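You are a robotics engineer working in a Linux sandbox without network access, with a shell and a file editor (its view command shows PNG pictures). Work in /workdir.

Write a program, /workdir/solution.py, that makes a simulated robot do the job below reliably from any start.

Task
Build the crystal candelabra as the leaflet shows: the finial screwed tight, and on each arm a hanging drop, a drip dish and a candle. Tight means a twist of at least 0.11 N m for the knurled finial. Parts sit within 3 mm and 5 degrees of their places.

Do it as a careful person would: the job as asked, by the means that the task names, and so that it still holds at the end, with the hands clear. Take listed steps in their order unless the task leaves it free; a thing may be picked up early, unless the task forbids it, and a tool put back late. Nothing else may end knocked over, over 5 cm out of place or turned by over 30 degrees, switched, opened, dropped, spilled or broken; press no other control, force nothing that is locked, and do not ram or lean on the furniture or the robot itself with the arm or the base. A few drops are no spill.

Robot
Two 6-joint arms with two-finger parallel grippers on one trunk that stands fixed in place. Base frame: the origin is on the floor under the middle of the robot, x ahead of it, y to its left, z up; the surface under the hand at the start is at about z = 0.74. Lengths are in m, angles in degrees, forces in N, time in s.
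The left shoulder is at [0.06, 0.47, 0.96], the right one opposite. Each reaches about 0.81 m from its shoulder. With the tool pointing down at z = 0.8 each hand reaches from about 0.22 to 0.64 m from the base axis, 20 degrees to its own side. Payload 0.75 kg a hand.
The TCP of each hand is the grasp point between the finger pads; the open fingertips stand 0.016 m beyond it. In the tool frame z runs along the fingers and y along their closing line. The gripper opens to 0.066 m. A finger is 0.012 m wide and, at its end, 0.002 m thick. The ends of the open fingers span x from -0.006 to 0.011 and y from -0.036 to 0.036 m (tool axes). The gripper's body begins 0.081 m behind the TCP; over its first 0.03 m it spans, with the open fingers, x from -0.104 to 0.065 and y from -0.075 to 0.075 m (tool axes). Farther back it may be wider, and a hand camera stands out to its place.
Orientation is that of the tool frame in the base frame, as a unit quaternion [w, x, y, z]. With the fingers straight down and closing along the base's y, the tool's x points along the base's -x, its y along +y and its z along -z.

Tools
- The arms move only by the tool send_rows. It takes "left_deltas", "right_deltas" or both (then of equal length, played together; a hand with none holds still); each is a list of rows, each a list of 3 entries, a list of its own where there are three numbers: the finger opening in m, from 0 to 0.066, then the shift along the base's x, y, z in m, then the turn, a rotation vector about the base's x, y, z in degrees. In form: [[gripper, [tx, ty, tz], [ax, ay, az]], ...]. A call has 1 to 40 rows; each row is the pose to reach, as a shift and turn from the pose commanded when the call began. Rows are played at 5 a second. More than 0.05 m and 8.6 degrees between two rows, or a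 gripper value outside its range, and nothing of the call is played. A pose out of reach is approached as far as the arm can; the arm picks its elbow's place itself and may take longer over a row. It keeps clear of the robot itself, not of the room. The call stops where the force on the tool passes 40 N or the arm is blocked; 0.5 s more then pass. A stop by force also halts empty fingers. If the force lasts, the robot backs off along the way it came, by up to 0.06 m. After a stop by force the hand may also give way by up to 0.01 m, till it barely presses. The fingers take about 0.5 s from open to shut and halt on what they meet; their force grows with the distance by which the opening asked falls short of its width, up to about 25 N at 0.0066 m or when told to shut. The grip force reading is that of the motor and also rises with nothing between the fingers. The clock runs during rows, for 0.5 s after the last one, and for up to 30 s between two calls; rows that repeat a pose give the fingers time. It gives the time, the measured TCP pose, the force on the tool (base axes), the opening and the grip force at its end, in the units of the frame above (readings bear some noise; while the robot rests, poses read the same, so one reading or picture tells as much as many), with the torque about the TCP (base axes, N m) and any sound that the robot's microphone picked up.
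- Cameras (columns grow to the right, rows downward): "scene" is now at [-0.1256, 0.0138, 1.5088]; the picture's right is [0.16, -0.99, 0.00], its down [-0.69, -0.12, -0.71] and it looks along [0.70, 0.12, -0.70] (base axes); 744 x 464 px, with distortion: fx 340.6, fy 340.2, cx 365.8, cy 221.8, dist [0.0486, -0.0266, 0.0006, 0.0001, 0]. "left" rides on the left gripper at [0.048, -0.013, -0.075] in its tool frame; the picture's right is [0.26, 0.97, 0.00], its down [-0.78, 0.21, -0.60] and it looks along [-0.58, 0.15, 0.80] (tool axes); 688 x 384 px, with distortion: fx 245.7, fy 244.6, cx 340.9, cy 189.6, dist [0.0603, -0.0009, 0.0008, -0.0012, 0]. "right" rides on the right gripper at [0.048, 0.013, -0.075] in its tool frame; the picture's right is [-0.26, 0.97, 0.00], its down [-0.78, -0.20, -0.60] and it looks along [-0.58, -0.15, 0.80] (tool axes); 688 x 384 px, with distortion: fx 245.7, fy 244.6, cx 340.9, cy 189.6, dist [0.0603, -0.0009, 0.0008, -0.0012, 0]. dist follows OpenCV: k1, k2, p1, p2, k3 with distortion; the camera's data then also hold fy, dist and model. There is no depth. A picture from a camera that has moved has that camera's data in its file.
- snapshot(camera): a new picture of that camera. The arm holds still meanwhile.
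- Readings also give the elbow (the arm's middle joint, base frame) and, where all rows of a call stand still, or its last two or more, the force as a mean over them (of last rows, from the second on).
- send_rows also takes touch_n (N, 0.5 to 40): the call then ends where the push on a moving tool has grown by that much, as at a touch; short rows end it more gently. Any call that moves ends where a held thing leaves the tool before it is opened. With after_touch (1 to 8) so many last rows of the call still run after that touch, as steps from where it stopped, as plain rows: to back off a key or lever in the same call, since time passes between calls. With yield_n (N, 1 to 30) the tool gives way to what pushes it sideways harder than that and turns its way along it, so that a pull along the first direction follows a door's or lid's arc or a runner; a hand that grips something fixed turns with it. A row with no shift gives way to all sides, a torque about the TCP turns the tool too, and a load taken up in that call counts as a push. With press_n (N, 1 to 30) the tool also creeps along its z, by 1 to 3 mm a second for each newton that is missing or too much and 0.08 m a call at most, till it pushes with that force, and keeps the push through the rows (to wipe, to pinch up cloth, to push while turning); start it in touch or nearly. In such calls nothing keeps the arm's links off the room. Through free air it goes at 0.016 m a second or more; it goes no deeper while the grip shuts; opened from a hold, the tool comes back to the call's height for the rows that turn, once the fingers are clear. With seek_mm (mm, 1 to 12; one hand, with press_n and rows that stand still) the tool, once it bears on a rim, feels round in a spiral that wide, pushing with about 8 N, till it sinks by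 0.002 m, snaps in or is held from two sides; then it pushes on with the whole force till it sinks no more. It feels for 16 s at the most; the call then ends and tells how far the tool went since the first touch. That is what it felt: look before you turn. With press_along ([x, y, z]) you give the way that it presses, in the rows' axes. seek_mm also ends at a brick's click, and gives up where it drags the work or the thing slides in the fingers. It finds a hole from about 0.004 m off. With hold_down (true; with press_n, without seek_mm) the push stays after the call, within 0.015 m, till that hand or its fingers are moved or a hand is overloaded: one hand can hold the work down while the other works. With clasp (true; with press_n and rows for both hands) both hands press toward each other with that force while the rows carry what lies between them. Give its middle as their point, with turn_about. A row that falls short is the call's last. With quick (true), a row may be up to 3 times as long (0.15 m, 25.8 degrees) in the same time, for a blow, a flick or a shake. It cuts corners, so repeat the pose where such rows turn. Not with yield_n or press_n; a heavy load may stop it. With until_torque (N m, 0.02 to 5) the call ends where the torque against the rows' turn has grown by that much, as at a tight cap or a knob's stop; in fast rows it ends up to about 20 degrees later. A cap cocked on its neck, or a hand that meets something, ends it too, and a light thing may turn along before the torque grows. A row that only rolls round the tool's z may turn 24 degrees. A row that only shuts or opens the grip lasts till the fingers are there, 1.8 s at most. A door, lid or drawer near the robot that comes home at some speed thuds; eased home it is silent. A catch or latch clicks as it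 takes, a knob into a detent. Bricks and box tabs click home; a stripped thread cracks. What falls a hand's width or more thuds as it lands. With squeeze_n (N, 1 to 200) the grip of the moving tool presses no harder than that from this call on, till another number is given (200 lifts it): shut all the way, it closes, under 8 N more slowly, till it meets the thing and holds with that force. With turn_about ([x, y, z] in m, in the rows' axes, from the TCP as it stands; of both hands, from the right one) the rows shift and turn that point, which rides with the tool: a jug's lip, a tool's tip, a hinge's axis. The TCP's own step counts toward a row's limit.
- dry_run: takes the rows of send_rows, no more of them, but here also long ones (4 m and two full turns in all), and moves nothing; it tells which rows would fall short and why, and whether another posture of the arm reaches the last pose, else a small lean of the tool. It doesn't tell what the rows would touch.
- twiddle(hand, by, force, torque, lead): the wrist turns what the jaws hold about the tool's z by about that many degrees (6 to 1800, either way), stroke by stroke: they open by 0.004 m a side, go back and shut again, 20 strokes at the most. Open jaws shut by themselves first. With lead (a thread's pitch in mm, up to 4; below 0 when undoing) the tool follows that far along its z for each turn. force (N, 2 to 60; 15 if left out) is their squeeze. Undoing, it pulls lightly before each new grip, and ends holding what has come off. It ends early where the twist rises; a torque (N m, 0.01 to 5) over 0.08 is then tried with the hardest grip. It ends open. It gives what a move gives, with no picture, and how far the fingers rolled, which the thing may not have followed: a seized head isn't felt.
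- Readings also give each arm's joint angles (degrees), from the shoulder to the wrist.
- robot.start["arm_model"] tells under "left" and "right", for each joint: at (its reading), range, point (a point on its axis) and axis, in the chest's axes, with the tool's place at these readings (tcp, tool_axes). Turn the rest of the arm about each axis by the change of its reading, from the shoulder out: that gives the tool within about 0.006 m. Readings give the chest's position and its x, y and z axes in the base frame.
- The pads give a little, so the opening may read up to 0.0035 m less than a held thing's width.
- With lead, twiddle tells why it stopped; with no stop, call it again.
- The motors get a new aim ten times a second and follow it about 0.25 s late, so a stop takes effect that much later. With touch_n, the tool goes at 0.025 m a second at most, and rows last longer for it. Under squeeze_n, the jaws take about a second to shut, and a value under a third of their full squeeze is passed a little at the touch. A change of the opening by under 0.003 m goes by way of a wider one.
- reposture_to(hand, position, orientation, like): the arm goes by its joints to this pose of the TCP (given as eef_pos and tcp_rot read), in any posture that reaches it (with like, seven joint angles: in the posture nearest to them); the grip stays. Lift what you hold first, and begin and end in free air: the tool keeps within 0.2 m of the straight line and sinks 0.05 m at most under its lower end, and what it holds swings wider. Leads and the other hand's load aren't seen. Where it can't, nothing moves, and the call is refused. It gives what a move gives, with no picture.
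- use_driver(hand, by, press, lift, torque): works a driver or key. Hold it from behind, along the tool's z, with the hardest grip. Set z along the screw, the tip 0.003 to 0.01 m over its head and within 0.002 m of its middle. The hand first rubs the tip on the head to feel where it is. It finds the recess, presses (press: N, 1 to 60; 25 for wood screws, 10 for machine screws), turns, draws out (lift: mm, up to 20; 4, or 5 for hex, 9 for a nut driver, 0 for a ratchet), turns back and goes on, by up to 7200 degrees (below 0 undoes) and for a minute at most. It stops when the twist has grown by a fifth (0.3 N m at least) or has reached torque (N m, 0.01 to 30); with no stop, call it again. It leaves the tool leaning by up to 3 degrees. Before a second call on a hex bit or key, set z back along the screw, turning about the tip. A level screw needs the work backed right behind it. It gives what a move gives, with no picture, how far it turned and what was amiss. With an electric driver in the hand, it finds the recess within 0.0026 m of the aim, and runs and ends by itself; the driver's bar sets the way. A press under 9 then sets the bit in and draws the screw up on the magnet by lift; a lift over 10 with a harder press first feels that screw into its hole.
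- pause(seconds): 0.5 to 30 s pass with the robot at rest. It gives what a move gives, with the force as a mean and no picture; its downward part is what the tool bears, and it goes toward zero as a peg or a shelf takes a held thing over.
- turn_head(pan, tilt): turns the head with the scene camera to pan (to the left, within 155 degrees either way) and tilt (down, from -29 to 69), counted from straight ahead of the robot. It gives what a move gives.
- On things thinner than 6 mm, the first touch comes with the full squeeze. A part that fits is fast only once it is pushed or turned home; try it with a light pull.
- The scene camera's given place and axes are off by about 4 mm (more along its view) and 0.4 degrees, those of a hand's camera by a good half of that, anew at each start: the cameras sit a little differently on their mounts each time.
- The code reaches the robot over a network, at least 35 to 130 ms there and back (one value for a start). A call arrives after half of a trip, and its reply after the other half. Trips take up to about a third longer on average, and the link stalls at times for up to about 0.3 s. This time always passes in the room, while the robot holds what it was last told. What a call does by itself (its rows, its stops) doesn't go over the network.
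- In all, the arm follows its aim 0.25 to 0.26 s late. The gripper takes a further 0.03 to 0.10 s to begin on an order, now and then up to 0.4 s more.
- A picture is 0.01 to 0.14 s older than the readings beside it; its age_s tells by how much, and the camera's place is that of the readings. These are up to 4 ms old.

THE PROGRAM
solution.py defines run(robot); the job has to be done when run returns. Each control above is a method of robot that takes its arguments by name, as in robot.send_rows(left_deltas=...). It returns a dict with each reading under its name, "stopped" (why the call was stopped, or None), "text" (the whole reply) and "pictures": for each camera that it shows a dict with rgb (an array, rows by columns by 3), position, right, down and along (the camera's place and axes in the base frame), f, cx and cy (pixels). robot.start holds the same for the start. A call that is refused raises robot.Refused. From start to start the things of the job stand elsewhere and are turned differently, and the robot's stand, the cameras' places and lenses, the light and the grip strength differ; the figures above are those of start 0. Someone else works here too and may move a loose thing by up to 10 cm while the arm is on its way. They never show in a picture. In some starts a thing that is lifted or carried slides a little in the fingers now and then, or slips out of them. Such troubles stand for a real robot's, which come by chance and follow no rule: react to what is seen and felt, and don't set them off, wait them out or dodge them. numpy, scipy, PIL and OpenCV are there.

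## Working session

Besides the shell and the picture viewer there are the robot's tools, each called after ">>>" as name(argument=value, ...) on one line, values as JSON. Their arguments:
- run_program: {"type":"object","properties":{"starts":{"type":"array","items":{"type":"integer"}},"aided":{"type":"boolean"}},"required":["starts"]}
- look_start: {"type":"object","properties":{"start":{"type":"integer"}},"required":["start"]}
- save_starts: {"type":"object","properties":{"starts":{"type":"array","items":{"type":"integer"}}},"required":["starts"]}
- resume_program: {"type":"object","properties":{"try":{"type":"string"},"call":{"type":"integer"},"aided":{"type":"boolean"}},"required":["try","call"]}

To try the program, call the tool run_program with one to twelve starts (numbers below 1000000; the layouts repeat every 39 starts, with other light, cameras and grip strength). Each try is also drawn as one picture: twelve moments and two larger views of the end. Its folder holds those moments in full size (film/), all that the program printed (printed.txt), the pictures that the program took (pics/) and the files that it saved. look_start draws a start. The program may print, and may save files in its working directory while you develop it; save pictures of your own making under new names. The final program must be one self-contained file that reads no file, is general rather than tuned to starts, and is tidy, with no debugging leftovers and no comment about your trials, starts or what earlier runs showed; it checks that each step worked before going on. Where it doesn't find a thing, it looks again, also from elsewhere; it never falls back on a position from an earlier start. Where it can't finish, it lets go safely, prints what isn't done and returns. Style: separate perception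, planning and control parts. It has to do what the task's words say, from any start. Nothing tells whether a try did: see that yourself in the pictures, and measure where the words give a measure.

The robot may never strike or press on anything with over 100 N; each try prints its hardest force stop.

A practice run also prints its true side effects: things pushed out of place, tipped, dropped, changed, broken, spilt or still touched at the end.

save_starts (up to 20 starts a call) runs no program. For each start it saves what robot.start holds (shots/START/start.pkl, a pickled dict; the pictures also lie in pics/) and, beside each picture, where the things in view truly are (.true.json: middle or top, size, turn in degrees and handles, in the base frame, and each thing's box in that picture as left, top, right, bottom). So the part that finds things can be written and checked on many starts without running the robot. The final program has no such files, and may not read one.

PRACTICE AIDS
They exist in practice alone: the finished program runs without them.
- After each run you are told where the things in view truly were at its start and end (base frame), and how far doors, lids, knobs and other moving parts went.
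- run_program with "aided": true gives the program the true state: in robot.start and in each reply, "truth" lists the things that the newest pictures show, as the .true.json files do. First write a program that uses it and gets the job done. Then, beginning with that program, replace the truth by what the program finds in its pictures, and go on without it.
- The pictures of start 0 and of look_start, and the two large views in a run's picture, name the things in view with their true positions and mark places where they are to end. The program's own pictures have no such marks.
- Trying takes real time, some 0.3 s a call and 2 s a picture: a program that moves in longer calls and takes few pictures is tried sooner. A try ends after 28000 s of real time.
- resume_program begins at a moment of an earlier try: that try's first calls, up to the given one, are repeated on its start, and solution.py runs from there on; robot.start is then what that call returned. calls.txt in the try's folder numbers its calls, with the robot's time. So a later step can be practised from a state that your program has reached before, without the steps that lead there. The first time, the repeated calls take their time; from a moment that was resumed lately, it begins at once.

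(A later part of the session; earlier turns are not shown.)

>>> run_program(starts=[2,3,4,6,9,13,14,16,19,25,26,33], aided=true)

```text
start 2: the program ran to its end; ended at 1756 s after 756 calls; force stops 0; side effects: none; picture: runs/022_start2/film.png
truly, at the start (base frame, m): candelabra stand middle [0.366, 0.2, 0.857], turned -113.0 degrees; scroll arm middle [0.293, 0.43, 0.804], turned -85.0 degrees; crystal drop middle [0.282, -0.012, 0.794], turned -88.0 degrees; pink drip dish middle [0.536, 0.242, 0.747], turned -108.0 degrees; cream candle middle [0.492, -0.002, 0.815], turned -88.0 degrees; scroll arm middle [0.393, 0.439, 0.804], turned -85.0 degrees; crystal drop middle [0.287, -0.091, 0.794], turned -88.0 degrees; pink drip dish middle [0.451, -0.265, 0.747], turned 177.0 degrees; cream candle middle [0.496, -0.082, 0.815], turned -88.0 degrees; scroll arm middle [0.492, 0.449, 0.804], turned -85.0 degrees; crystal drop middle [0.29, -0.171, 0.794], turned -88.0 degrees; pink drip dish middle [0.574, -0.147, 0.755], turned -23.0 degrees; cream candle middle [0.499, -0.162, 0.815], turned -88.0 degrees; pink glass column middle [0.472, 0.668, 0.792], turned -175.0 degrees; knurled finial middle [0.347, 0.713, 0.765], turned 72.0 degrees; candle board middle [0.396, -0.086, 0.764], turned -88.0 degrees
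truly, at the end (base frame, m): candelabra stand middle [0.366, 0.2, 0.857], turned -113.0 degrees; scroll arm middle [0.292, 0.144, 0.875], turned -143.0 degrees; crystal drop middle [0.246, 0.11, 0.846], turned -161.0 degrees; pink drip dish middle [0.466, 0.158, 0.896], turned -21.0 degrees; cream candle middle [0.468, 0.157, 0.953], turned -115.0 degrees; scroll arm middle [0.452, 0.164, 0.875], turned -23.0 degrees; crystal drop middle [0.507, 0.14, 0.846], turned -38.0 degrees; pink drip dish middle [0.281, 0.136, 0.896], turned -108.0 degrees; cream candle middle [0.279, 0.134, 0.953], turned -147.0 degrees; scroll arm middle [0.355, 0.292, 0.875], turned 97.0 degrees; crystal drop middle [0.348, 0.349, 0.846], turned -135.0 degrees; pink drip dish middle [0.353, 0.306, 0.887], turned 4.0 degrees; cream candle middle [0.353, 0.309, 0.953], turned 75.0 degrees; pink glass column middle [0.367, 0.199, 0.91], turned -107.0 degrees; knurled finial middle [0.366, 0.2, 0.988], turned 68.0 degrees; chutney middle [0.31, -0.62, 0.771], turned -103.0 degrees
ok

start 3: the program ran to its end; ended at 908 s after 388 calls; force stops 0; side effects: candelabra drop2 is still touched; picture: runs/022_start3/film.png
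truly, at the start (base frame, m): candelabra stand middle [0.451, 0.193, 0.857], turned -11.0 degrees; scroll arm middle [0.355, 0.431, 0.804], turned -87.0 degrees; crystal drop middle [0.319, -0.092, 0.794], turned -94.0 degrees; pink drip dish middle [0.552, -0.323, 0.754], turned 5.0 degrees; cream candle middle [0.529, -0.105, 0.815], turned -94.0 degrees; scroll arm middle [0.455, 0.436, 0.804], turned -87.0 degrees; crystal drop middle [0.315, -0.172, 0.794], turned -94.0 degrees; pink drip dish middle [0.352, 0.016, 0.747], turned -40.0 degrees; cream candle middle [0.524, -0.185, 0.815], turned -94.0 degrees; scroll arm middle [0.561, 0.575, 0.768], turned -126.0 degrees; crystal drop middle [0.309, -0.251, 0.794], turned -94.0 degrees; pink drip dish middle [0.435, -0.143, 0.761], turned -96.0 degrees; cream candle middle [0.518, -0.264, 0.815], turned -94.0 degrees; pink glass column middle [0.638, 0.418, 0.792], turned 139.0 degrees; knurled finial middle [0.415, 0.623, 0.753], turned 172.0 degrees; candle board middle [0.424, -0.178, 0.764], turned -94.0 degrees
truly, at the end (base frame, m): candelabra stand middle [0.451, 0.193, 0.857], turned -11.0 degrees; scroll arm middle [0.521, 0.133, 0.876], turned -41.0 degrees; crystal drop middle [0.48, 0.344, 0.846], turned -121.0 degrees; pink drip dish middle [0.552, -0.323, 0.754], turned 5.0 degrees; cream candle middle [0.529, -0.105, 0.815], turned -94.0 degrees; scroll arm middle [0.364, 0.163, 0.876], turned -161.0 degrees; crystal drop middle [0.308, 0.144, 0.847], turned -53.0 degrees; pink drip dish middle [0.352, 0.016, 0.747], turned -40.0 degrees; cream candle middle [0.524, -0.185, 0.815], turned -94.0 degrees; scroll arm middle [0.469, 0.284, 0.876], turned 79.0 degrees; crystal drop middle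 [0.357, -0.102, 1.017], turned -140.0 degrees; pink drip dish middle [0.435, -0.143, 0.761], turned -96.0 degrees; cream candle middle [0.518, -0.264, 0.815], turned -94.0 degrees; pink glass column middle [0.45, 0.194, 0.91], turned 95.0 degrees; knurled finial middle [0.451, 0.193, 0.988], turned 43.0 degrees; candle board middle [0.424, -0.178, 0.764], turned -94.0 degrees
Setback('the next step failed too often')

start 4: the program ran to its end; ended at 1624 s after 661 calls; force stops 0; side effects: none; picture: runs/022_start4/film.png
truly, at the start (base frame, m): candelabra stand middle [0.486, 0.093, 0.857], turned 103.0 degrees; scroll arm middle [0.371, 0.404, 0.77], turned -118.0 degrees; crystal drop middle [0.301, -0.184, 0.794], turned -90.0 degrees; pink drip dish middle [0.412, -0.054, 0.747], turned -165.0 degrees; cream candle middle [0.511, -0.183, 0.815], turned -90.0 degrees; scroll arm middle [0.418, 0.33, 0.804], turned -92.0 degrees; crystal drop middle [0.302, -0.264, 0.794], turned -90.0 degrees; pink drip dish middle [0.404, -0.188, 0.761], turned -173.0 degrees; cream candle middle [0.511, -0.263, 0.815], turned -90.0 degrees; scroll arm middle [0.518, 0.327, 0.804], turned -92.0 degrees; crystal drop middle [0.302, -0.344, 0.794], turned -90.0 degrees; pink drip dish middle [0.354, -0.432, 0.747], turned -180.0 degrees; cream candle middle [0.511, -0.343, 0.815], turned -90.0 degrees; pink glass column middle [0.324, 0.54, 0.792], turned 14.0 degrees; knurled finial middle [0.571, 0.469, 0.779], turned -35.0 degrees; candle board middle [0.411, -0.263, 0.764], turned -90.0 degrees
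truly, at the end (base frame, m): candelabra stand middle [0.375, 0.071, 0.857], turned 106.0 degrees; scroll arm middle [0.442, 0.007, 0.876], turned -44.0 degrees; crystal drop middle [0.23, 0.029, 0.846], turned 49.0 degrees; pink drip dish middle [0.4, 0.176, 0.896], turned -101.0 degrees; cream candle middle [0.269, 0.04, 0.953], turned 47.0 degrees; scroll arm middle [0.286, 0.045, 0.875], turned -164.0 degrees; crystal drop middle [0.41, 0.217, 0.846], turned 38.0 degrees; pink drip dish middle [0.452, -0.004, 0.896], turned -31.0 degrees; cream candle middle [0.453, -0.006, 0.953], turned -31.0 degrees; scroll arm middle [0.396, 0.161, 0.875], turned 77.0 degrees; crystal drop middle [0.484, -0.032, 0.847], turned 84.0 degrees; pink drip dish middle [0.271, 0.041, 0.896], turned 170.0 degrees; cream candle middle [0.399, 0.179, 0.953], turned 168.0 degrees; pink glass column middle [0.375, 0.072, 0.91], turned -140.0 degrees; knurled finial middle [0.375, 0.071, 0.988], turned -109.0 degrees; arm board middle [0.42, 0.367, 0.764], turned -92.0 degrees
ok

start 6: the program ran to its end; ended at 822 s after 323 calls; force stops 0; side effects: candelabra drop0 is still touched; picture: runs/022_start6/film.png
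truly, at the start (base frame, m): candelabra stand middle [0.502, 0.117, 0.857], turned -9.0 degrees; scroll arm middle [0.364, 0.401, 0.804], turned -89.0 degrees; crystal drop middle [0.367, -0.087, 0.794], turned -93.0 degrees; pink drip dish middle [0.42, -0.389, 0.747], turned -138.0 degrees; cream candle middle [0.577, -0.096, 0.815], turned -93.0 degrees; scroll arm middle [0.412, 0.478, 0.77], turned -62.0 degrees; crystal drop middle [0.364, -0.167, 0.794], turned -93.0 degrees; pink drip dish middle [0.433, -0.207, 0.761], turned -159.0 degrees; cream candle middle [0.573, -0.176, 0.815], turned -93.0 degrees; scroll arm middle [0.568, 0.437, 0.793], turned 82.0 degrees; crystal drop middle [0.361, -0.247, 0.794], turned -93.0 degrees; pink drip dish middle [0.668, -0.213, 0.747], turned -33.0 degrees; cream candle middle [0.57, -0.256, 0.815], turned -93.0 degrees; pink glass column middle [0.431, 0.26, 0.792], turned 148.0 degrees; knurled finial middle [0.341, 0.521, 0.779], turned -77.0 degrees; candle board middle [0.474, -0.171, 0.764], turned -93.0 degrees
truly, at the end (base frame, m): candelabra stand middle [0.417, 0.15, 0.857], turned -9.0 degrees; scroll arm middle [0.331, 0.116, 0.876], turned -159.0 degrees; crystal drop middle [0.247, -0.474, 1.06], turned 134.0 degrees; pink drip dish middle [0.42, -0.389, 0.747], turned -138.0 degrees; cream candle middle [0.577, -0.096, 0.815], turned -93.0 degrees; scroll arm middle [0.489, 0.092, 0.876], turned -39.0 degrees; crystal drop middle [0.364, -0.167, 0.794], turned -93.0 degrees; pink drip dish middle [0.433, -0.207, 0.761], turned -159.0 degrees; cream candle middle [0.573, -0.176, 0.815], turned -93.0 degrees; scroll arm middle [0.43, 0.241, 0.876], turned 81.0 degrees; crystal drop middle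 [0.361, -0.247, 0.794], turned -93.0 degrees; pink drip dish middle [0.668, -0.213, 0.747], turned -33.0 degrees; cream candle middle [0.57, -0.256, 0.815], turned -93.0 degrees; pink glass column middle [0.417, 0.15, 0.91], turned 111.0 degrees; knurled finial middle [0.417, 0.15, 0.988], turned 72.0 degrees; arm board middle [0.463, 0.44, 0.764], turned -89.0 degrees
Setback('the next step failed too often')

start 9: the program ran to its end; ended at 694 s after 267 calls; force stops 0; side effects: candelabra arm0 is still touched; picture: runs/022_start9/film.png
truly, at the start (base frame, m): candelabra stand middle [0.507, 0.104, 0.857], turned -102.0 degrees; scroll arm middle [0.355, 0.326, 0.793], turned 115.0 degrees; crystal drop middle [0.325, -0.166, 0.794], turned -90.0 degrees; pink drip dish middle [0.306, 0.034, 0.747], turned 179.0 degrees; cream candle middle [0.535, -0.166, 0.815], turned -90.0 degrees; scroll arm middle [0.437, 0.33, 0.804], turned -90.0 degrees; crystal drop middle [0.326, -0.246, 0.794], turned -90.0 degrees; pink drip dish middle [0.567, -0.057, 0.747], turned -118.0 degrees; cream candle middle [0.535, -0.246, 0.815], turned -90.0 degrees; scroll arm middle [0.57, 0.342, 0.77], turned -123.0 degrees; crystal drop middle [0.326, -0.326, 0.794], turned -90.0 degrees; pink drip dish middle [0.448, -0.424, 0.747], turned -124.0 degrees; cream candle middle [0.535, -0.326, 0.815], turned -90.0 degrees; pink glass column middle [0.436, 0.544, 0.756], turned 10.0 degrees; knurled finial middle [0.513, 0.538, 0.765], turned -170.0 degrees; arm board middle [0.437, 0.367, 0.764], turned -90.0 degrees
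truly, at the end (base frame, m): candelabra stand middle [0.459, 0.12, 0.857], turned -103.0 degrees; scroll arm middle [0.246, 0.483, 1.067], turned -81.0 degrees; crystal drop middle [0.325, -0.166, 0.794], turned -90.0 degrees; pink drip dish middle [0.395, 0.449, 0.761], turned -76.0 degrees; cream candle middle [0.535, -0.166, 0.815], turned -90.0 degrees; scroll arm middle [0.437, 0.33, 0.804], turned -90.0 degrees; crystal drop middle [0.326, -0.246, 0.794], turned -90.0 degrees; pink drip dish middle [0.567, -0.057, 0.747], turned -118.0 degrees; cream candle middle [0.535, -0.246, 0.815], turned -90.0 degrees; scroll arm middle [0.57, 0.342, 0.77], turned -123.0 degrees; crystal drop middle [0.326, -0.326, 0.794], turned -90.0 degrees; pink drip dish middle [0.448, -0.424, 0.747], turned -124.0 degrees; cream candle middle [0.535, -0.326, 0.815], turned -90.0 degrees; pink glass column middle [0.459, 0.121, 0.91], turned -130.0 degrees; knurled finial middle [0.459, 0.12, 0.988], turned -119.0 degrees; arm board middle [0.437, 0.367, 0.764], turned -90.0 degrees
Setback('the next step failed too often')

start 13: the program ran to its end; ended at 1520 s after 622 calls; force stops 0; side effects: none; picture: runs/022_start13/film.png
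truly, at the start (base frame, m): candelabra stand middle [0.395, 0.046, 0.857], turned 119.0 degrees; scroll arm middle [0.338, 0.321, 0.804], turned -92.0 degrees; crystal drop middle [0.325, -0.225, 0.794], turned -90.0 degrees; pink drip dish middle [0.536, -0.147, 0.747], turned 11.0 degrees; cream candle middle [0.535, -0.225, 0.815], turned -90.0 degrees; scroll arm middle [0.438, 0.318, 0.804], turned -92.0 degrees; crystal drop middle [0.326, -0.305, 0.794], turned -90.0 degrees; pink drip dish middle [0.323, -0.118, 0.747], turned 45.0 degrees; cream candle middle [0.535, -0.305, 0.815], turned -90.0 degrees; scroll arm middle [0.538, 0.315, 0.804], turned -92.0 degrees; crystal drop middle [0.326, -0.385, 0.794], turned -90.0 degrees; pink drip dish middle [0.381, -0.478, 0.747], turned -170.0 degrees; cream candle middle [0.535, -0.385, 0.815], turned -90.0 degrees; pink glass column middle [0.444, 0.434, 0.806], turned -78.0 degrees; knurled finial middle [0.373, 0.514, 0.765], turned 29.0 degrees; candle board middle [0.435, -0.305, 0.764], turned -90.0 degrees
truly, at the end (base frame, m): candelabra stand middle [0.358, 0.074, 0.857], turned 118.0 degrees; scroll arm middle [0.436, 0.024, 0.875], turned -32.0 degrees; crystal drop middle [0.226, 0.002, 0.846], turned 73.0 degrees; pink drip dish middle [0.449, 0.016, 0.896], turned 130.0 degrees; cream candle middle [0.261, 0.021, 0.953], turned 44.0 degrees; scroll arm middle [0.276, 0.03, 0.875], turned -152.0 degrees; crystal drop middle [0.486, -0.005, 0.847], turned 51.0 degrees; pink drip dish middle [0.262, 0.022, 0.896], turned -132.0 degrees; cream candle middle [0.451, 0.014, 0.953], turned -9.0 degrees; scroll arm middle [0.361, 0.166, 0.875], turned 88.0 degrees; crystal drop middle [0.364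, 0.223, 0.847], turned 69.0 degrees; pink drip dish middle [0.362, 0.18, 0.896], turned -32.0 degrees; cream candle middle [0.362, 0.184, 0.953], turned 9.0 degrees; pink glass column middle [0.357, 0.074, 0.91], turned -21.0 degrees; knurled finial middle [0.358, 0.074, 0.988], turned -115.0 degrees; arm board middle [0.44, 0.355, 0.764], turned -92.0 degrees
ok

start 14: the program ran to its end; ended at 1340 s after 426 calls; force stops 0; side effects: candelabra finial on the floor; picture: runs/022_start14/film.png
truly, at the start (base frame, m): candelabra stand middle [0.433, 0.096, 0.857], turned 69.0 degrees; scroll arm middle [0.375, 0.434, 0.804], turned -97.0 degrees; crystal drop middle [0.375, -0.125, 0.794], turned -90.0 degrees; pink drip dish middle [0.506, -0.387, 0.747], turned 63.0 degrees; cream candle middle [0.585, -0.125, 0.815], turned -90.0 degrees; scroll arm middle [0.474, 0.422, 0.804], turned -97.0 degrees; crystal drop middle [0.375, -0.205, 0.794], turned -90.0 degrees; pink drip dish middle [0.671, -0.24, 0.751], turned -69.0 degrees; cream candle middle [0.585, -0.205, 0.815], turned -90.0 degrees; scroll arm middle [0.565, 0.389, 0.77], turned 84.0 degrees; crystal drop middle [0.375, -0.285, 0.794], turned -90.0 degrees; pink drip dish middle [0.387, -0.357, 0.747], turned -78.0 degrees; cream candle middle [0.585, -0.285, 0.815], turned -90.0 degrees; pink glass column middle [0.677, 0.335, 0.763], turned -68.0 degrees; knurled finial middle [0.428, 0.459, 0.779], turned -8.0 degrees; candle board middle [0.485, -0.205, 0.764], turned -90.0 degrees
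truly, at the end (base frame, m): candelabra stand middle [0.433, 0.096, 0.857], turned 69.0 degrees; scroll arm middle [0.375, 0.434, 0.804], turned -97.0 degrees; crystal drop middle [0.375, -0.125, 0.794], turned -90.0 degrees; pink drip dish middle [0.506, -0.387, 0.747], turned 63.0 degrees; cream candle middle [0.585, -0.125, 0.815], turned -90.0 degrees; scroll arm middle [0.474, 0.422, 0.804], turned -97.0 degrees; crystal drop middle [0.375, -0.205, 0.794], turned -90.0 degrees; pink drip dish middle [0.671, -0.24, 0.751], turned -69.0 degrees; cream candle middle [0.585, -0.205, 0.815], turned -90.0 degrees; scroll arm middle [0.565, 0.389, 0.77], turned 84.0 degrees; crystal drop middle [0.375, -0.285, 0.794], turned -90.0 degrees; pink drip dish middle [0.387, -0.357, 0.747], turned -78.0 degrees; cream candle middle [0.585, -0.285, 0.815], turned -90.0 degrees; pink glass column middle [0.433, 0.095, 0.91], turned -112.0 degrees; arm board middle [0.479, 0.458, 0.764], turned -97.0 degrees; chutney middle [0.41, -0.72, 0.771], turned -103.0 degrees
Setback('the next step failed too often')

start 16: the program ran to its end; ended at 1938 s after 804 calls; force stops 0; side effects: none; picture: runs/022_start16/film.png
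truly, at the start (base frame, m): candelabra stand middle [0.579, 0.151, 0.857], turned 171.0 degrees; scroll arm middle [0.381, 0.383, 0.804], turned -86.0 degrees; crystal drop middle [0.349, -0.029, 0.794], turned -88.0 degrees; pink drip dish middle [0.4, 0.211, 0.747], turned 11.0 degrees; cream candle middle [0.559, -0.022, 0.815], turned -88.0 degrees; scroll arm middle [0.465, 0.393, 0.775], turned -72.0 degrees; crystal drop middle [0.353, -0.109, 0.794], turned -88.0 degrees; pink drip dish middle [0.447, -0.332, 0.747], turned 157.0 degrees; cream candle middle [0.562, -0.102, 0.815], turned -88.0 degrees; scroll arm middle [0.526, 0.454, 0.77], turned 70.0 degrees; crystal drop middle [0.355, -0.189, 0.794], turned -88.0 degrees; pink drip dish middle [0.63, -0.175, 0.759], turned -179.0 degrees; cream candle middle [0.565, -0.182, 0.815], turned -88.0 degrees; pink glass column middle [0.405, 0.658, 0.792], turned 21.0 degrees; knurled finial middle [0.589, 0.555, 0.779], turned 107.0 degrees; chutney middle [0.41, -0.67, 0.771], turned -103.0 degrees
truly, at the end (base frame, m): candelabra stand middle [0.4, 0.179, 0.857], turned 171.0 degrees; scroll arm middle [0.486, 0.212, 0.875], turned 21.0 degrees; crystal drop middle [0.283, 0.273, 0.846], turned -139.0 degrees; pink drip dish middle [0.501, 0.217, 0.896], turned -71.0 degrees; cream candle middle [0.503, 0.219, 0.953], turned 36.0 degrees; scroll arm middle [0.385, 0.087, 0.875], turned -99.0 degrees; crystal drop middle [0.375, 0.029, 0.846], turned -91.0 degrees; pink drip dish middle [0.316, 0.247, 0.896], turned 102.0 degrees; cream candle middle [0.314, 0.248, 0.953], turned -36.0 degrees; scroll arm middle [0.328, 0.237, 0.875], turned 141.0 degrees; crystal drop middle [0.54, 0.231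, 0.847], turned 47.0 degrees; pink drip dish middle [0.383, 0.073, 0.896], turned -96.0 degrees; cream candle middle [0.382, 0.07, 0.953], turned 57.0 degrees; pink glass column middle [0.4, 0.178, 0.91], turned -177.0 degrees; knurled finial middle [0.4, 0.179, 0.988], turned 136.0 degrees; chutney middle [0.41, -0.67, 0.771], turned -103.0 degrees
ok

start 19: the program ran to its end; ended at 1088 s after 450 calls; force stops 1, the hardest at 40 N; side effects: candelabra drop2 is still touched; picture: runs/022_start19/film.png
truly, at the start (base frame, m): candelabra stand middle [0.356, -0.03, 0.857], turned 17.0 degrees; scroll arm middle [0.289, 0.318, 0.804], turned -85.0 degrees; crystal drop middle [0.275, -0.214, 0.794], turned -90.0 degrees; pink drip dish middle [0.527, -0.098, 0.747], turned -81.0 degrees; cream candle middle [0.485, -0.212, 0.815], turned -90.0 degrees; scroll arm middle [0.389, 0.326, 0.804], turned -85.0 degrees; crystal drop middle [0.276, -0.294, 0.794], turned -90.0 degrees; pink drip dish middle [0.298, -0.461, 0.747], turned 5.0 degrees; cream candle middle [0.486, -0.292, 0.815], turned -90.0 degrees; scroll arm middle [0.489, 0.334, 0.804], turned -85.0 degrees; crystal drop middle [0.277, -0.374, 0.794], turned -90.0 degrees; pink drip dish middle [0.578, -0.337, 0.747], turned -17.0 degrees; cream candle middle [0.486, -0.372, 0.815], turned -90.0 degrees; pink glass column middle [0.429, 0.508, 0.792], turned 100.0 degrees; knurled finial middle [0.251, 0.455, 0.779], turned -94.0 degrees; candle board middle [0.386, -0.293, 0.764], turned -90.0 degrees
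truly, at the end (base frame, m): candelabra stand middle [0.356, -0.03, 0.857], turned 17.0 degrees; scroll arm middle [0.294, -0.098, 0.876], turned -133.0 degrees; crystal drop middle [0.254, -0.139, 0.847], turned -163.0 degrees; pink drip dish middle [0.527, -0.098, 0.747], turned -81.0 degrees; cream candle middle [0.485, -0.212, 0.815], turned -90.0 degrees; scroll arm middle [0.447, -0.05, 0.876], turned -13.0 degrees; crystal drop middle [0.312, 0.113, 0.847], turned 77.0 degrees; pink drip dish middle [0.298, -0.461, 0.747], turned 5.0 degrees; cream candle middle [0.486, -0.292, 0.815], turned -90.0 degrees; scroll arm middle [0.329, 0.058, 0.876], turned 107.0 degrees; crystal drop middle [0.435, 0.004, 0.932], turned 8.0 degrees; pink drip dish middle [0.578, -0.337, 0.747], turned -17.0 degrees; cream candle middle [0.486, -0.372, 0.815], turned -90.0 degrees; pink glass column middle [0.357, -0.03, 0.91], turned -11.0 degrees; knurled finial middle [0.356, -0.03, 0.988], turned 25.0 degrees; leaflet middle [0.69, 0.035, 0.873], turned -88.0 degrees
Setback('the next step failed too often')

start 25: the program ran to its end; ended at 947 s after 402 calls; force stops 6, the hardest at 47 N; side effects: none; picture: runs/022_start25/film.png
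truly, at the start (base frame, m): candelabra stand middle [0.448, 0.062, 0.857], turned -8.0 degrees; scroll arm middle [0.289, 0.285, 0.804], turned -89.0 degrees; crystal drop middle [0.29, -0.197, 0.794], turned -91.0 degrees; pink drip dish middle [0.407, -0.095, 0.747], turned 92.0 degrees; cream candle middle [0.5, -0.199, 0.815], turned -91.0 degrees; scroll arm middle [0.389, 0.288, 0.804], turned -89.0 degrees; crystal drop middle [0.29, -0.277, 0.794], turned -91.0 degrees; pink drip dish middle [0.581, -0.372, 0.752], turned -115.0 degrees; cream candle middle [0.499, -0.279, 0.815], turned -91.0 degrees; scroll arm middle [0.489, 0.29, 0.804], turned -89.0 degrees; crystal drop middle [0.289, -0.357, 0.794], turned -91.0 degrees; pink drip dish middle [0.386, -0.476, 0.747], turned -134.0 degrees; cream candle middle [0.498, -0.359, 0.815], turned -91.0 degrees; pink glass column middle [0.547, 0.258, 0.806], turned 164.0 degrees; knurled finial middle [0.362, 0.487, 0.765], turned 108.0 degrees; candle board middle [0.399, -0.278, 0.764], turned -91.0 degrees
truly, at the end (base frame, m): candelabra stand middle [0.379, 0.089, 0.857], turned -4.0 degrees; scroll arm middle [0.296, 0.049, 0.876], turned -154.0 degrees; crystal drop middle [0.245, 0.023, 0.847], turned 75.0 degrees; pink drip dish middle [0.407, -0.095, 0.747], turned 92.0 degrees; cream candle middle [0.5, -0.199, 0.815], turned -91.0 degrees; scroll arm middle [0.456, 0.038, 0.876], turned -34.0 degrees; crystal drop middle [0.503, 0.007, 0.847], turned -143.0 degrees; pink drip dish middle [0.581, -0.372, 0.752], turned -115.0 degrees; cream candle middle [0.499, -0.279, 0.815], turned -91.0 degrees; scroll arm middle [0.385, 0.182, 0.876], turned 86.0 degrees; crystal drop middle [0.225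, 0.075, 0.749], turned 167.0 degrees; pink drip dish middle [0.386, -0.476, 0.747], turned -134.0 degrees; cream candle middle [0.498, -0.359, 0.815], turned -91.0 degrees; pink glass column middle [0.379, 0.09, 0.91], turned 56.0 degrees; knurled finial middle [0.379, 0.089, 0.988], turned -30.0 degrees; candle board middle [0.399, -0.278, 0.764], turned -91.0 degrees
Setback('the next step failed too often')

start 26: the program ran to its end; ended at 332 s after 146 calls; force stops 0; side effects: candelabra finial is still touched; picture: runs/022_start26/film.png
truly, at the start (base frame, m): candelabra stand middle [0.46, 0.022, 0.857], turned 71.0 degrees; scroll arm middle [0.332, 0.286, 0.804], turned -90.0 degrees; crystal drop middle [0.312, -0.217, 0.794], turned -92.0 degrees; pink drip dish middle [0.403, -0.485, 0.747], turned 170.0 degrees; cream candle middle [0.523, -0.224, 0.815], turned -92.0 degrees; scroll arm middle [0.432, 0.286, 0.804], turned -90.0 degrees; crystal drop middle [0.311, -0.297, 0.794], turned -92.0 degrees; pink drip dish middle [0.583, -0.451, 0.751], turned -117.0 degrees; cream candle middle [0.52, -0.304, 0.815], turned -92.0 degrees; scroll arm middle [0.532, 0.286, 0.804], turned -90.0 degrees; crystal drop middle [0.308, -0.377, 0.794], turned -92.0 degrees; pink drip dish middle [0.445, -0.325, 0.761], turned -95.0 degrees; cream candle middle [0.517, -0.384, 0.815], turned -92.0 degrees; pink glass column middle [0.448, 0.163, 0.792], turned 120.0 degrees; knurled finial middle [0.379, 0.188, 0.765], turned -175.0 degrees; candle board middle [0.42, -0.301, 0.764], turned -92.0 degrees
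truly, at the end (base frame, m): candelabra stand middle [0.388, 0.067, 0.857], turned 71.0 degrees; scroll arm middle [0.332, 0.286, 0.804], turned -90.0 degrees; crystal drop middle [0.312, -0.217, 0.794], turned -92.0 degrees; pink drip dish middle [0.403, -0.485, 0.747], turned 170.0 degrees; cream candle middle [0.523, -0.224, 0.815], turned -92.0 degrees; scroll arm middle [0.432, 0.286, 0.804], turned -90.0 degrees; crystal drop middle [0.311, -0.297, 0.794], turned -92.0 degrees; pink drip dish middle [0.583, -0.451, 0.751], turned -117.0 degrees; cream candle middle [0.52, -0.304, 0.815], turned -92.0 degrees; scroll arm middle [0.532, 0.286, 0.804], turned -90.0 degrees; crystal drop middle [0.308, -0.377, 0.794], turned -92.0 degrees; pink drip dish middle [0.445, -0.325, 0.761], turned -95.0 degrees; cream candle middle [0.517, -0.384, 0.815], turned -92.0 degrees; pink glass column middle [0.388, 0.066, 0.91], turned 122.0 degrees; knurled finial middle [0.444, -0.083, 1.022], turned 180.0 degrees; candle board middle [0.42, -0.301, 0.764], turned -92.0 degrees
Setback('the next step failed too often')

start 33: the program ran to its end; ended at 1303 s after 544 calls; force stops 0; side effects: none; picture: runs/022_start33/film.png
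truly, at the start (base frame, m): candelabra stand middle [0.427, 0.04, 0.857], turned -94.0 degrees; scroll arm middle [0.325, 0.335, 0.804], turned -96.0 degrees; crystal drop middle [0.306, -0.172, 0.794], turned -88.0 degrees; pink drip dish middle [0.581, -0.056, 0.747], turned 119.0 degrees; cream candle middle [0.516, -0.164, 0.815], turned -88.0 degrees; scroll arm middle [0.425, 0.325, 0.804], turned -96.0 degrees; crystal drop middle [0.309, -0.252, 0.794], turned -88.0 degrees; pink drip dish middle [0.303, -0.398, 0.751], turned -170.0 degrees; cream candle middle [0.519, -0.244, 0.815], turned -88.0 degrees; scroll arm middle [0.524, 0.315, 0.804], turned -96.0 degrees; crystal drop middle [0.312, -0.332, 0.794], turned -88.0 degrees; pink drip dish middle [0.586, -0.242, 0.758], turned -109.0 degrees; cream candle middle [0.521, -0.324, 0.815], turned -88.0 degrees; pink glass column middle [0.413, 0.188, 0.792], turned 124.0 degrees; knurled finial middle [0.557, 0.45, 0.779], turned -160.0 degrees; candle board middle [0.419, -0.248, 0.764], turned -88.0 degrees
truly, at the end (base frame, m): candelabra stand middle [0.357, 0.078, 0.857], turned -94.0 degrees; scroll arm middle [0.315, 0.161, 0.876], turned 117.0 degrees; crystal drop middle [0.273, -0.048, 0.846], turned -166.0 degrees; pink drip dish middle [0.466, 0.072, 0.896], turned -157.0 degrees; cream candle middle [0.296, -0.014, 0.953], turned -37.0 degrees; scroll arm middle [0.45, 0.072, 0.875], turned -4.0 degrees; crystal drop middle [0.29, 0.211, 0.847], turned -1.0 degrees; pink drip dish middle [0.299, -0.011, 0.896], turned -72.0 degrees; cream candle middle [0.467, 0.071, 0.953], turned 49.0 degrees; scroll arm middle [0.306, 0.001, 0.875], turned -124.0 degrees; crystal drop middle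 [0.508, 0.068, 0.846], turned 90.0 degrees; pink drip dish middle [0.308, 0.173, 0.896], turned 55.0 degrees; cream candle middle [0.306, 0.175, 0.953], turned 30.0 degrees; pink glass column middle [0.357, 0.079, 0.91], turned -157.0 degrees; knurled finial middle [0.357, 0.078, 0.988], turned 54.0 degrees; arm board middle [0.429, 0.362, 0.764], turned -96.0 degrees
ok
```

```bash
cd /workdir; for s in 2 3 4 6 9 13 14 16 19 25 26 33; do echo "== $s"; grep -E "SETBACK|stopped|REFUSED|END" runs/022_start$s/log.txt | awk '{k=$0; sub(/^\[[0-9]+\] /,"",k); if (k==p) n++; else { if (n) print "   x" n+1; n=0; print substr($0,1,150)}; p=k}' | head -24; done; cat /tmp/dall1.txt /tmp/dall2.txt | grep -v " ok missing \[\] .* \[\]$"; cat /tmp/dall1.txt /tmp/dall2.txt | wc -l
```

```text
== 2
[159] stopped: stopped in row 12 (left hand): the torque grew by the amount asked; the commanded pose is now the measured one
[165] stopped: stopped in row 8 (left hand): the torque grew by the amount asked; the commanded pose is now the measured one
[286] SETBACK the drop does not find its opening
   x2
[500] SETBACK the dish does not find its opening
   x2
[730] SETBACK the fingers missed the drop
[756] END ok cpu156
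== 3
[152] stopped: stopped in row 6 (left hand): the torque grew by the amount asked; the commanded pose is now the measured one
[158] stopped: stopped in row 4 (left hand): the torque grew by the amount asked; the commanded pose is now the measured one
[286] SETBACK the drop does not come to hang
[387] SETBACK no arm finds a free way there
   x12
[387] SETBACK the next step failed too often
[387] SETBACK no arm finds a free way there
   x3
[388] END Setback('the next step failed too often') cpu72
== 4
[35] SETBACK the fingers missed the stand
[115] SETBACK the finial has come off
[226] stopped: stopped in row 19 (left hand): the torque grew by the amount asked; the commanded pose is now the measured one
[233] stopped: stopped in row 8 (left hand): the torque grew by the amount asked; the commanded pose is now the measured one
[379] SETBACK the drop does not come to hang
[661] END ok cpu136
== 6
[202] stopped: stopped in row 17 (left hand): the torque grew by the amount asked; the commanded pose is now the measured one
[208] stopped: stopped in row 4 (left hand): the torque grew by the amount asked; the commanded pose is now the measured one
[322] SETBACK no arm finds a free way there
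   x12
[322] SETBACK the next step failed too often
[322] SETBACK no arm finds a free way there
   x3
[323] END Setback('the next step failed too often') cpu79
== 9
[81] SETBACK the fingers missed the stand
[234] stopped: stopped in row 10 (left hand): the torque grew by the amount asked; the commanded pose is now the measured one
[242] stopped: stopped in row 12 (left hand): the torque grew by the amount asked; the commanded pose is now the measured one
[266] SETBACK no arm finds a free way there
   x12
[266] SETBACK the next step failed too often
[266] SETBACK no arm finds a free way there
   x3
[267] END Setback('the next step failed too often') cpu73
== 13
[158] stopped: stopped in row 13 (left hand): the torque grew by the amount asked; the commanded pose is now the measured one
[164] stopped: stopped in row 11 (left hand): the torque grew by the amount asked; the commanded pose is now the measured one
[240] stopped: stopped in row 12 (left hand): the held thing left the tool; the commanded pose is now the measured one
[241] SETBACK the left arm stopped: stopped in row 12 (left hand): the held thing left the tool; the commanded pose is now the measured one
[241] SETBACK the arm has left the fingers
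[377] SETBACK the drop does not find its opening
[622] END ok cpu115
== 14
[81] SETBACK the finial is not on the rod
[83] SETBACK the left arm cannot reach along the line
[88] SETBACK the finial has come off
[195] SETBACK no loose finial was in sight
   x5
[424] SETBACK no arm finds a free way there
   x5
[424] SETBACK the next step failed too often
[426] END Setback('the next step failed too often') cpu252
== 16
[224] stopped: stopped in row 6 (left hand): the torque grew by the amount asked; the commanded pose is now the measured one
[230] stopped: stopped in row 10 (left hand): the torque grew by the amount asked; the commanded pose is now the measured one
[320] SETBACK the arm has come off
[509] SETBACK the dish does not find its opening
   x3
[689] SETBACK the candle does not find its opening
[804] END ok cpu218
== 19
[171] stopped: stopped in row 3 (right hand): the torque grew by the amount asked; the commanded pose is now the measured one
[177] stopped: stopped in row 7 (right hand): the torque grew by the amount asked; the commanded pose is now the measured one
[196] stopped: stopped in row 12 (left hand): the held thing left the tool; the commanded pose is now the measured one
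[197] SETBACK the left arm stopped: stopped in row 12 (left hand): the held thing left the tool; the commanded pose is now the measured one
[197] SETBACK the arm has left the fingers
[400] SETBACK the right arm cannot reach along the line
[430] stopped: stopped in row 7 (left hand): the force on the tool passed its limit at 40 N (the readings are from after the stop) (hand on the other 
[431] REFUSED reposture_to it found no way there; nothing moved
[431] SETBACK the robot refused a move (it found no way there; nothing moved)
[449] SETBACK no arm finds a free way there
   x11
[449] SETBACK the next step failed too often
[449] SETBACK no arm finds a free way there
   x3
[450] END Setback('the next step failed too often') cpu68
== 25
[36] stopped: stopped in row 2 (left hand): the held thing left the tool; the commanded pose is now the measured one
[51] SETBACK the fingers missed the stand
[208] stopped: stopped in row 10 (left hand): the torque grew by the amount asked; the commanded pose is now the measured one
[214] stopped: stopped in row 6 (left hand): the torque grew by the amount asked; the commanded pose is now the measured one
[377] stopped: stopped in row 7 (right hand): the force on the tool passed its limit at 40 N (the readings are from after the stop) (hand on the other
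[378] SETBACK the right arm stopped: stopped in row 7 (right hand): the force on the tool passed its limit at 40 N (the readings are from after the st
[381] stopped: stopped in row 4 (right hand): the force on the tool passed its limit at 44 N (the readings are from after the stop) (hand on the other
[382] SETBACK the right arm stopped: stopped in row 4 (right hand): the force on the tool passed its limit at 44 N (the readings are from after the st
[384] stopped: stopped in row 7 (right hand): the force on the tool passed its limit at 40 N (the readings are from after the stop) (hand on the other
[385] SETBACK the right arm stopped: stopped in row 7 (right hand): the force on the tool passed its limit at 40 N (the readings are from after the st
[387] stopped: stopped in row 6 (right hand): the force on the tool passed its limit at 42 N (the readings are from after the stop) (hand on the other
[388] SETBACK the right arm stopped: stopped in row 6 (right hand): the force on the tool passed its limit at 42 N (the readings are from after the st
[390] stopped: stopped in row 6 (right hand): the force on the tool passed its limit at 43 N (the readings are from after the stop) (hand on the other
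[391] SETBACK the right arm stopped: stopped in row 6 (right hand): the force on the tool passed its limit at 43 N (the readings are from after the st
[393] stopped: stopped in row 5 (right hand): the force on the tool passed its limit at 47 N (the readings are from after the stop) (hand on the other
[394] SETBACK the right arm stopped: stopped in row 5 (right hand): the force on the tool passed its limit at 47 N (the readings are from after the st
[395] SETBACK no arm finds a free way there
   x7
[401] SETBACK the next step failed too often
[401] SETBACK no arm finds a free way there
   x3
[402] END Setback('the next step failed too often') cpu68
== 26
[85] SETBACK the fingers missed the finial
   x5
[145] SETBACK no arm finds a free way there
   x7
[145] SETBACK the next step failed too often
[145] SETBACK no arm finds a free way there
   x3
[146] END Setback('the next step failed too often') cpu42
== 33
[170] stopped: stopped in row 17 (left hand): the torque grew by the amount asked; the commanded pose is now the measured one
[177] stopped: stopped in row 5 (left hand): the torque grew by the amount asked; the commanded pose is now the measured one
[544] END ok cpu105
22 Setback('the next step failed too often') missing [] calls 315 rows 2869 pass 1 down 0 slide 0 tight 1 cpu58 ['no arm finds a free way ', 'no arm finds a free way ', 'no arm finds a free way ', 'no arm finds a free way ']
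39
```

```bash
cd /workdir; cat src/50_planning.py | head -330
```

```text
# ======================================================================================================================
# Planning
# ======================================================================================================================

STANDOFF = 0.06  # how far behind a grasp the hand waits and looks
LIFT = 0.05
HANDOVER_COST, RELAY_COST, CLEARING_COST = 2.5, 8, 5  # of changing grasp in the air or by way of the table; of moving a part aside
DRAG = 25  # N, about what it takes to slide the stand


def backed(tools, distance, way=Z):
    """Tool frames drawn back against a way that is given in their own axes."""
    return shifted(tools, -distance * tools[..., :3, :3] @ way)


def gripping(kind, frame, grasps):
    """The tool frames of each grasp at each spin of a part at this frame."""
    return frame @ kind.spins @ np.array([grasp.frame for grasp in grasps])[:, None]


def slants(count):
    """Small departures from a grasp, as frames in the tool's own, which the shutting fingers make up for."""
    steps = np.random.default_rng(0).uniform(-1, 1, (count, 6)) * [0.002, 0.001, 0.002, 0.16, 0.14, 0.16]
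    return np.array([shifted(turned_about(np.eye(4), rotation(step[3:]), PAD), step[:3]) for step in steps])


def shortfall(value, wanted):
    """Nothing where the value is as wanted, and up to 1 as it falls to zero."""
    return np.clip(1 - value / wanted, 0, 1)


def min_cost(options):
    return min([choice.cost for choice, _ in options], default=np.inf)


@dataclass
class Choice:
    cost: float
    limb: Limb
    grasp: Grasp
    tool: np.ndarray  # where the tool is when it grips or lets go
    seat: object = None
    way: np.ndarray = field(default_factory=lambda: Z)  # in which the hand comes in, in its own axes

    @property
    def standoff(self):
        return backed(self.tool, STANDOFF, self.way)


@dataclass(eq=False)
class Seat:
    """A place for a part on the stand or on an arm."""
    kind: Kind
    base: Body
    local: np.ndarray
    part: Body = None  # what was put there
    done: bool = False  # whether it has been seen to sit right
    mendings: int = 0
    penalty: float = 0.0

    @property
    def frame(self):
        return self.base.frame @ self.local

    @property
    def rest(self):
        """Where the part lies on the base once it is let go."""
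        return self.local @ DROOP if self.kind is ARM else self.local

    @property
    def misfit(self):
        """How far the part's leading end is from its place, and by how many degrees the part leans."""
        error = inverse(self.rest) @ self.part.local
        return apply(error, TIPS[self.kind]) - TIPS[self.kind], angle_between(error[:3, 2], Z)

    @property
    def filled(self):
        offset, lean = self.misfit
        return length(offset) < 0.004 and offset @ way_in(self.kind) > -0.0027 and lean < 6

    @property
    def empty(self):
        offset, lean = self.misfit
        return self.part.misses > 1 or length(offset) > length(WAYS_IN[self.kind][0]) + 0.006 or lean > 35


class Placing:
    """A held part on its way into a seat, as both are now believed to be."""

    def __init__(self, body, seat, tool):
        self.body, self.seat = body, seat
        turn = (inverse(seat.frame) @ tool @ body.local)[:3, :3]
        self.spin = pose(turn=aligning(turn[:, 2], Z) @ turn if body.kind.round else np.eye(3))

    def tool(self, offset):
        """The tool frame that puts the part at this offset from its seat."""
        return self.seat.frame @ pose(offset) @ self.spin @ inverse(self.body.local)

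    @property
    def tip(self):
        """The part's leading end in the tool frame."""
        return apply(self.body.local, TIPS[self.body.kind])

    @property
    def way(self):
        return self.seat.frame[:3, :3] @ way_in(self.body.kind)

    @property
    def offset(self):
        tip = TIPS[self.body.kind]
        return apply(inverse(self.seat.frame) @ self.body.frame, tip) - tip

    @property
    def beyond(self):
        return self.seat.frame[:3, :3] @ (self.offset - WAYS_IN[self.body.kind][0])

    @property
    def depth(self):
        """How far the leading end has gone into its opening."""
        return self.beyond @ self.way

    @property
    def aside(self):
        """How far it is off its way in; a drop's stem may pass the fork at any height."""
        return (self.beyond - self.depth * self.way) * (1, 1, 0.4 if self.body.kind is DROP else 1)


class Room:
    """Free space: off the table, the leaflet and the robot's mounts, and not far outside the area between robot and work."""
    CORNER, STEP, SHAPE = np.array([-0.3, -1.0]), 0.01, (130, 200)

    def __init__(self):
        self.area, self.inside, self.floor = np.zeros(self.SHAPE, np.uint8), None, TABLE
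        self.leaflet = pose(10 * X)

    def cover(self, points):
        points = np.r_[points, [shoulder(side) for side in SIDES]]
        cells = np.rint((points[:, :2] - self.CORNER) / self.STEP).astype(np.int32)
        cv2.fillConvexPoly(self.area, cv2.convexHull(cells[:, ::-1].copy()), 1)
        self.inside = self.STEP * (ndimage.distance_transform_edt(self.area) - ndimage.distance_transform_edt(1 - self.area))

    def distance(self, points):
        x, y, z = points.T
        cells = np.clip(np.rint((points[:, :2] - self.CORNER) / self.STEP).astype(int), 0, np.array(self.SHAPE) - 1)
        zone = self.inside[cells[:, 0], cells[:, 1]] + np.minimum(0.04 + 0.5 * (z - TABLE), 0.12)
        platform = np.maximum(x - PLATFORM_EDGE, z - PLATFORM_TOP)
        mounts = np.maximum(np.hypot(x - 0.06, np.abs(y) - 0.47) - 0.11, z - 1.0)
        behind, across, up = apply(inverse(self.leaflet), points).T
        leaflet = np.max([-behind, np.abs(across) - LEAFLET_HALF, up - LEAFLET_HEIGHT], axis=0) - 0.008
        return np.min([z - self.floor, zone, platform, mounts, leaflet], axis=0)


class Planner:
    """Chooses grasps and collision-free ways in the world as it is believed to be."""

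    def __init__(self, world, room):
        self.world, self.room, self.failures = world, room, []
        self.site, self.random = None, np.random.default_rng(0)  # the site is where the stand is to be

    def held_by(self, limb):
        return next((body for body in self.world.bodies if body.parent is limb), None)

    def loose(self, *kinds):
        return [body for body in self.world.all(*kinds) if body.parent is None]

    def solids(self, limb=None, skip=()):
        return [(body.kind, body.frame) for body in self.world.bodies if body not in skip and body.root is not limb]

    @staticmethod
    def gaps(centres, radii, solids, room=None):
        """For each set of spheres, the least gap to the solids and the room; wide gaps are not told exactly."""
        points, radii = centres.reshape(-1, 3), np.broadcast_to(radii, centres.shape[:-1]).ravel()
        gaps = np.full(len(points), 0.03) if room is None else room.distance(points) - radii
        low, high, squares = points.min(0), points.max(0), (points ** 2).sum(1)
        for kind, frame in solids:
            middle, reach = apply(frame, kind.mesh.middle), kind.mesh.radius + 0.03 + radii.max()
            if (middle > low - reach).all() and (middle < high + reach).all():
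                near = np.flatnonzero(squares - 2 * points @ middle + middle @ middle < reach ** 2)
                gaps[near] = np.minimum(gaps[near], kind.distance(apply(inverse(frame), points[near])) - radii[near])
        return gaps.reshape(centres.shape[:-1]).min(-1)

    def arm_gaps(self, limb, joints, opening, solids):
        """The arm's least gap to the room, the solids and its own forearm, for an array of postures."""
        centres, radii = limb.spheres(joints, opening)
        own = np.linalg.norm(centres[..., -7:-3, :] - centres[..., -11:-10, :], axis=-1).min(-1) - 0.066
        return np.minimum(self.gaps(centres, radii, solids, self.room), np.where(own > 0, 1, own))

    def travel_gaps(self, limb, joints, opening):
        """The least gap of the arm and its load to everything, the other arm included."""
        solids, held = self.solids(limb), self.held_by(limb)
        gaps = self.arm_gaps(limb, joints, opening, solids)
        centres, radii = limb.spheres(joints, opening)
        if held is not None:
            load = apply(limb.linkage(joints)[0] @ held.local, held.kind.shell)
            gaps = np.minimum(gaps, self.gaps(load, 0.002, solids, self.room))
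            centres, radii = np.concatenate([centres, load[:, ::3]], 1), np.r_[radii, np.full(load[:, ::3].shape[1], 0.008)]
        other = self.other(limb)
        return np.minimum(gaps, sphere_gaps(centres, radii, *other.spheres(other.joints, other.opening)))

    def other(self, limb):
        return next(other for other in self.world.limbs.values() if other is not limb)

    def way_out(self, limb, joints, opening, random):
        """Postures that lead in small steps from a narrow place into the open."""
        trail, gap = [joints], self.travel_gaps(limb, joints[None], opening)[0]
        while gap < 0.028 and len(trail) < 14:
            tool = limb.linkage(trail[-1])[0]
            steps = np.c_[0.009 * unit(random.normal(size=(60, 3)) + 0.5 * Z), 0.02 * random.normal(size=(60, 3))]
            steps = np.r_[steps, [np.r_[0.009 * way, 0, 0, 0] for way in (Z, -tool[:3, 2])]]
            options, room = limb.joints_for(np.array([nudged(tool, step) for step in steps]))
            gaps = np.where(room > min(joint_room(joints), 0) - 1, self.travel_gaps(limb, options, opening), -1)
            best = np.argmax(np.minimum(gaps, 0.03) + 0.2 * steps[:, :3] @ unit(Z - tool[:3, 2]))
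            if gaps[best] < gap - 0.0015:
                break
            gap = gaps[best]
            trail.append(options[best])
        return np.array(trail)

    def posts(self, limb, goal, opening):
        """Free postures for a way to be strung from: start, goal, the ends of ways out of both, those ways, and detours."""
        start, random = limb.joints, self.random
        trails = [self.way_out(limb, end, opening, random) for end in (start, goal)]
        shares = np.r_[np.zeros(40), np.ones(40), random.uniform(size=60)][:, None]
        rise, fold = random.uniform(2, 36, len(shares)), random.uniform(-0.5, 1.5, len(shares))
        detours = np.c_[0 * rise, -rise, fold * rise, 0 * rise, (1 - fold) * rise, 0 * rise]
        detours += random.normal(size=detours.shape) * [0.25, 0, 0, 0.4, 0.5, 0.3] * rise[:, None]
        detours = np.clip(start + shares * (goal - start) + detours, JOINT_LOW + 2, JOINT_HIGH - 2)
        hubs = np.array([start, goal] + [trail[-1] for trail in trails])
        tools = limb.linkage(hubs)[0][:, None]
        ways = np.r_[[Z], turns_about(2, np.arange(0, 360, 60)) @ (0.9, 0, 0.45)]
        exits = [exit for far in (0.04, 0.11) for exit in (shifted(tools, far * ways), backed(tools, far))]
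        exits, room = limb.joints_for(np.concatenate(exits, 1).reshape(-1, 4, 4))
        others = np.r_[exits[room > 0], detours]
        return np.concatenate([hubs, *[trail[1:-1] for trail in trails], others[self.travel_gaps(limb, others, opening) > 0.012]])

    def route(self, limb, goal, opening):
        """Postures that lead to the goal with room to spare, or None. Near its ends a way may be as narrow as they are."""
        posts = self.posts(limb, goal, opening)
        gaps, ends = self.travel_gaps(limb, posts, opening), limb.spheres(posts[:2], opening)[0][:, [0, -11]]
        if gaps[1] < -0.003:
            return None
        lengths = np.linalg.norm((posts[:, None] - posts) * [9, 9, 6, 3, 3, 1.5], axis=-1) * MM + 0.04
        linked = lengths <= np.sort(lengths, axis=1)[:, :10].max(1, keepdims=True)
        linked[:4, :4] = linked[:4, gaps > 0.028] = True

        @cache
        def clearance(a, b):
            joints = np.linspace(posts[a], posts[b], 2 + int(lengths[a, b] / 0.012))
            gone = np.linalg.norm(limb.spheres(joints, opening)[0][:, None, [0, -11]] - ends, axis=-1).max(-1)
            return self.travel_gaps(limb, joints, opening), gone

        def clear(a, b, margin, growth):
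            found, gone = clearance(min(a, b), max(a, b))
            return (found >= np.minimum((np.minimum(gaps - 0.002, 0.6 * gaps)[:2] + growth * gone).min(1), margin)).all()

        for margin, growth in ((0.025, 0.15), (0.015, 0.08), (0.009, 0.03)):
            graph = lengths * (linked | linked.T)
            while True:
                before = dijkstra(graph, indices=1, return_predecessors=True)[1]
                if before[0] < 0:
                    break
                path = [0]
                while path[-1] != 1:
                    path.append(before[path[-1]])
                blocked = [(a, b) for a, b in zip(path, path[1:]) if not clear(a, b, margin, growth)]
                if not blocked:
                    return posts[path[1:]]
                for a, b in blocked:
                    graph[a, b] = graph[b, a] = 0
        return None

    def rate(self, limb, grasps, stages, solids):
        """The cost of each grasp at each of its tool frames; these are the first of the stages that the hand must pass."""
        tools = stages[0]
        joints, room = limb.joints_for(np.array(stages))
        swing = np.abs(joints - joints[0]).max((0, -1))
        room = np.where(swing < 45, room.min(0), -1)
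        gaps = np.full(room.shape, -1.0)
        openings = np.array([grasp.opening for grasp in grasps])[:, None]
        for opening in np.unique(openings):
            chosen = np.argwhere((room > 1) & (openings == opening))
            gaps[tuple(chosen.T)] = 1
            for stage in joints:
                if len(chosen):
                    which = tuple(chosen.T)
                    gaps[which] = np.minimum(gaps[which], self.arm_gaps(limb, stage[which], opening, solids))
                    chosen = chosen[gaps[which] > 0.001]
        costs = (np.array([grasp.cost for grasp in grasps])[:, None] + 3 * shortfall(gaps, 0.012) ** 2
                 + 2 * shortfall(room, 14) ** 2 + swing / 40 + 0.4 * (1 + tools[..., 2, 2]) + 0.6 * np.maximum(tools[..., 2, 0], 0))
        return np.where(gaps > 0.001, costs, np.inf)

    @staticmethod
    def cheapest(limb, grasps, costs, tools, seat=None):
        """For each grasp, the best of its tool frames."""
        return [Choice(row.min(), limb, grasp, frames[row.argmin()], seat) for grasp, row, frames in zip(grasps, costs, tools)]

    def pickings(self, limb, body, solids):
        """For each grasp of the body's kind, the best way to take the body up with it."""
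        grasps = body.kind.grasps
        tools = gripping(body.kind, body.frame, grasps)
        stages = [tools, backed(tools, 0.025), backed(tools, STANDOFF), shifted(tools, LIFT * Z)]
        return self.cheapest(limb, grasps, self.rate(limb, grasps, stages, solids), tools)

    def tight_pickings(self, limb, body, solids):
        """The same for a narrow place: less wide open, a little askew, and coming in from behind or from above."""
        grasps = [replace(grasp, spare=0.011) for grasp in body.kind.grasps]
        tools = (gripping(body.kind, body.frame, grasps)[:, :, None] @ slants(20)).reshape(len(grasps), -1, 4, 4)
        axes = np.array([grasp.axis for grasp in grasps]) @ body.frame[:3, :3].T
        askew = 1 + 8 * np.abs(tools[..., :3, 1] @ axes[..., None])[..., 0]
        solids = solids + [(body.kind, body.frame)]
        behind, above = (self.cheapest(limb, grasps, askew + self.rate(limb, grasps, stages, solids), tools) for stages in (
            [backed(tools, far) for far in (0, 0.012, 0.03, STANDOFF)] + [shifted(tools, LIFT * Z)],
            [shifted(tools, far * Z) for far in (0, 0.012, 0.03, STANDOFF)]))
        return [a if a.cost <= b.cost else replace(b, way=-b.tool[2, :3]) for a, b in zip(behind, above)]

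    def placings(self, limb, kind, grasps, seats, solids):
        """For each grasp, the best way to put a part held so onto one of the seats."""
        options, camera = [], inverse(self.world.cameras[limb.side].local)
        tips = apply(camera @ inverse(np.array([grasp.frame for grasp in grasps])), TIPS[kind][None])[:, 0]
        unseen = ramp((np.abs(tips[:, :2]) / np.maximum(tips[:, 2:], MM) / [1.4, 0.78]).max(1), 0.6, 1)
        extra = (np.array([grasp.handicap for grasp in grasps]) + 1.2 * unseen)[:, None]
        for seat in seats:
            tools = gripping(kind, seat.frame, grasps)
            stages = [backed(tools, far) for far in (0, 0.02, 0.05)] + [
                shifted(tools, seat.frame[:3, :3] @ offset) for offset in (short_of(kind, WAITING), WAYS_IN[kind].mean(0))]
            cramped = self.room.distance(apply(seat.frame @ pose(short_of(kind, WAITING)), kind.shell)).min() < 0.002
            costs = self.rate(limb, grasps, stages, solids) + extra + (np.inf if cramped else seat.penalty)
            options.append(self.cheapest(limb, grasps, costs, tools, seat))
```

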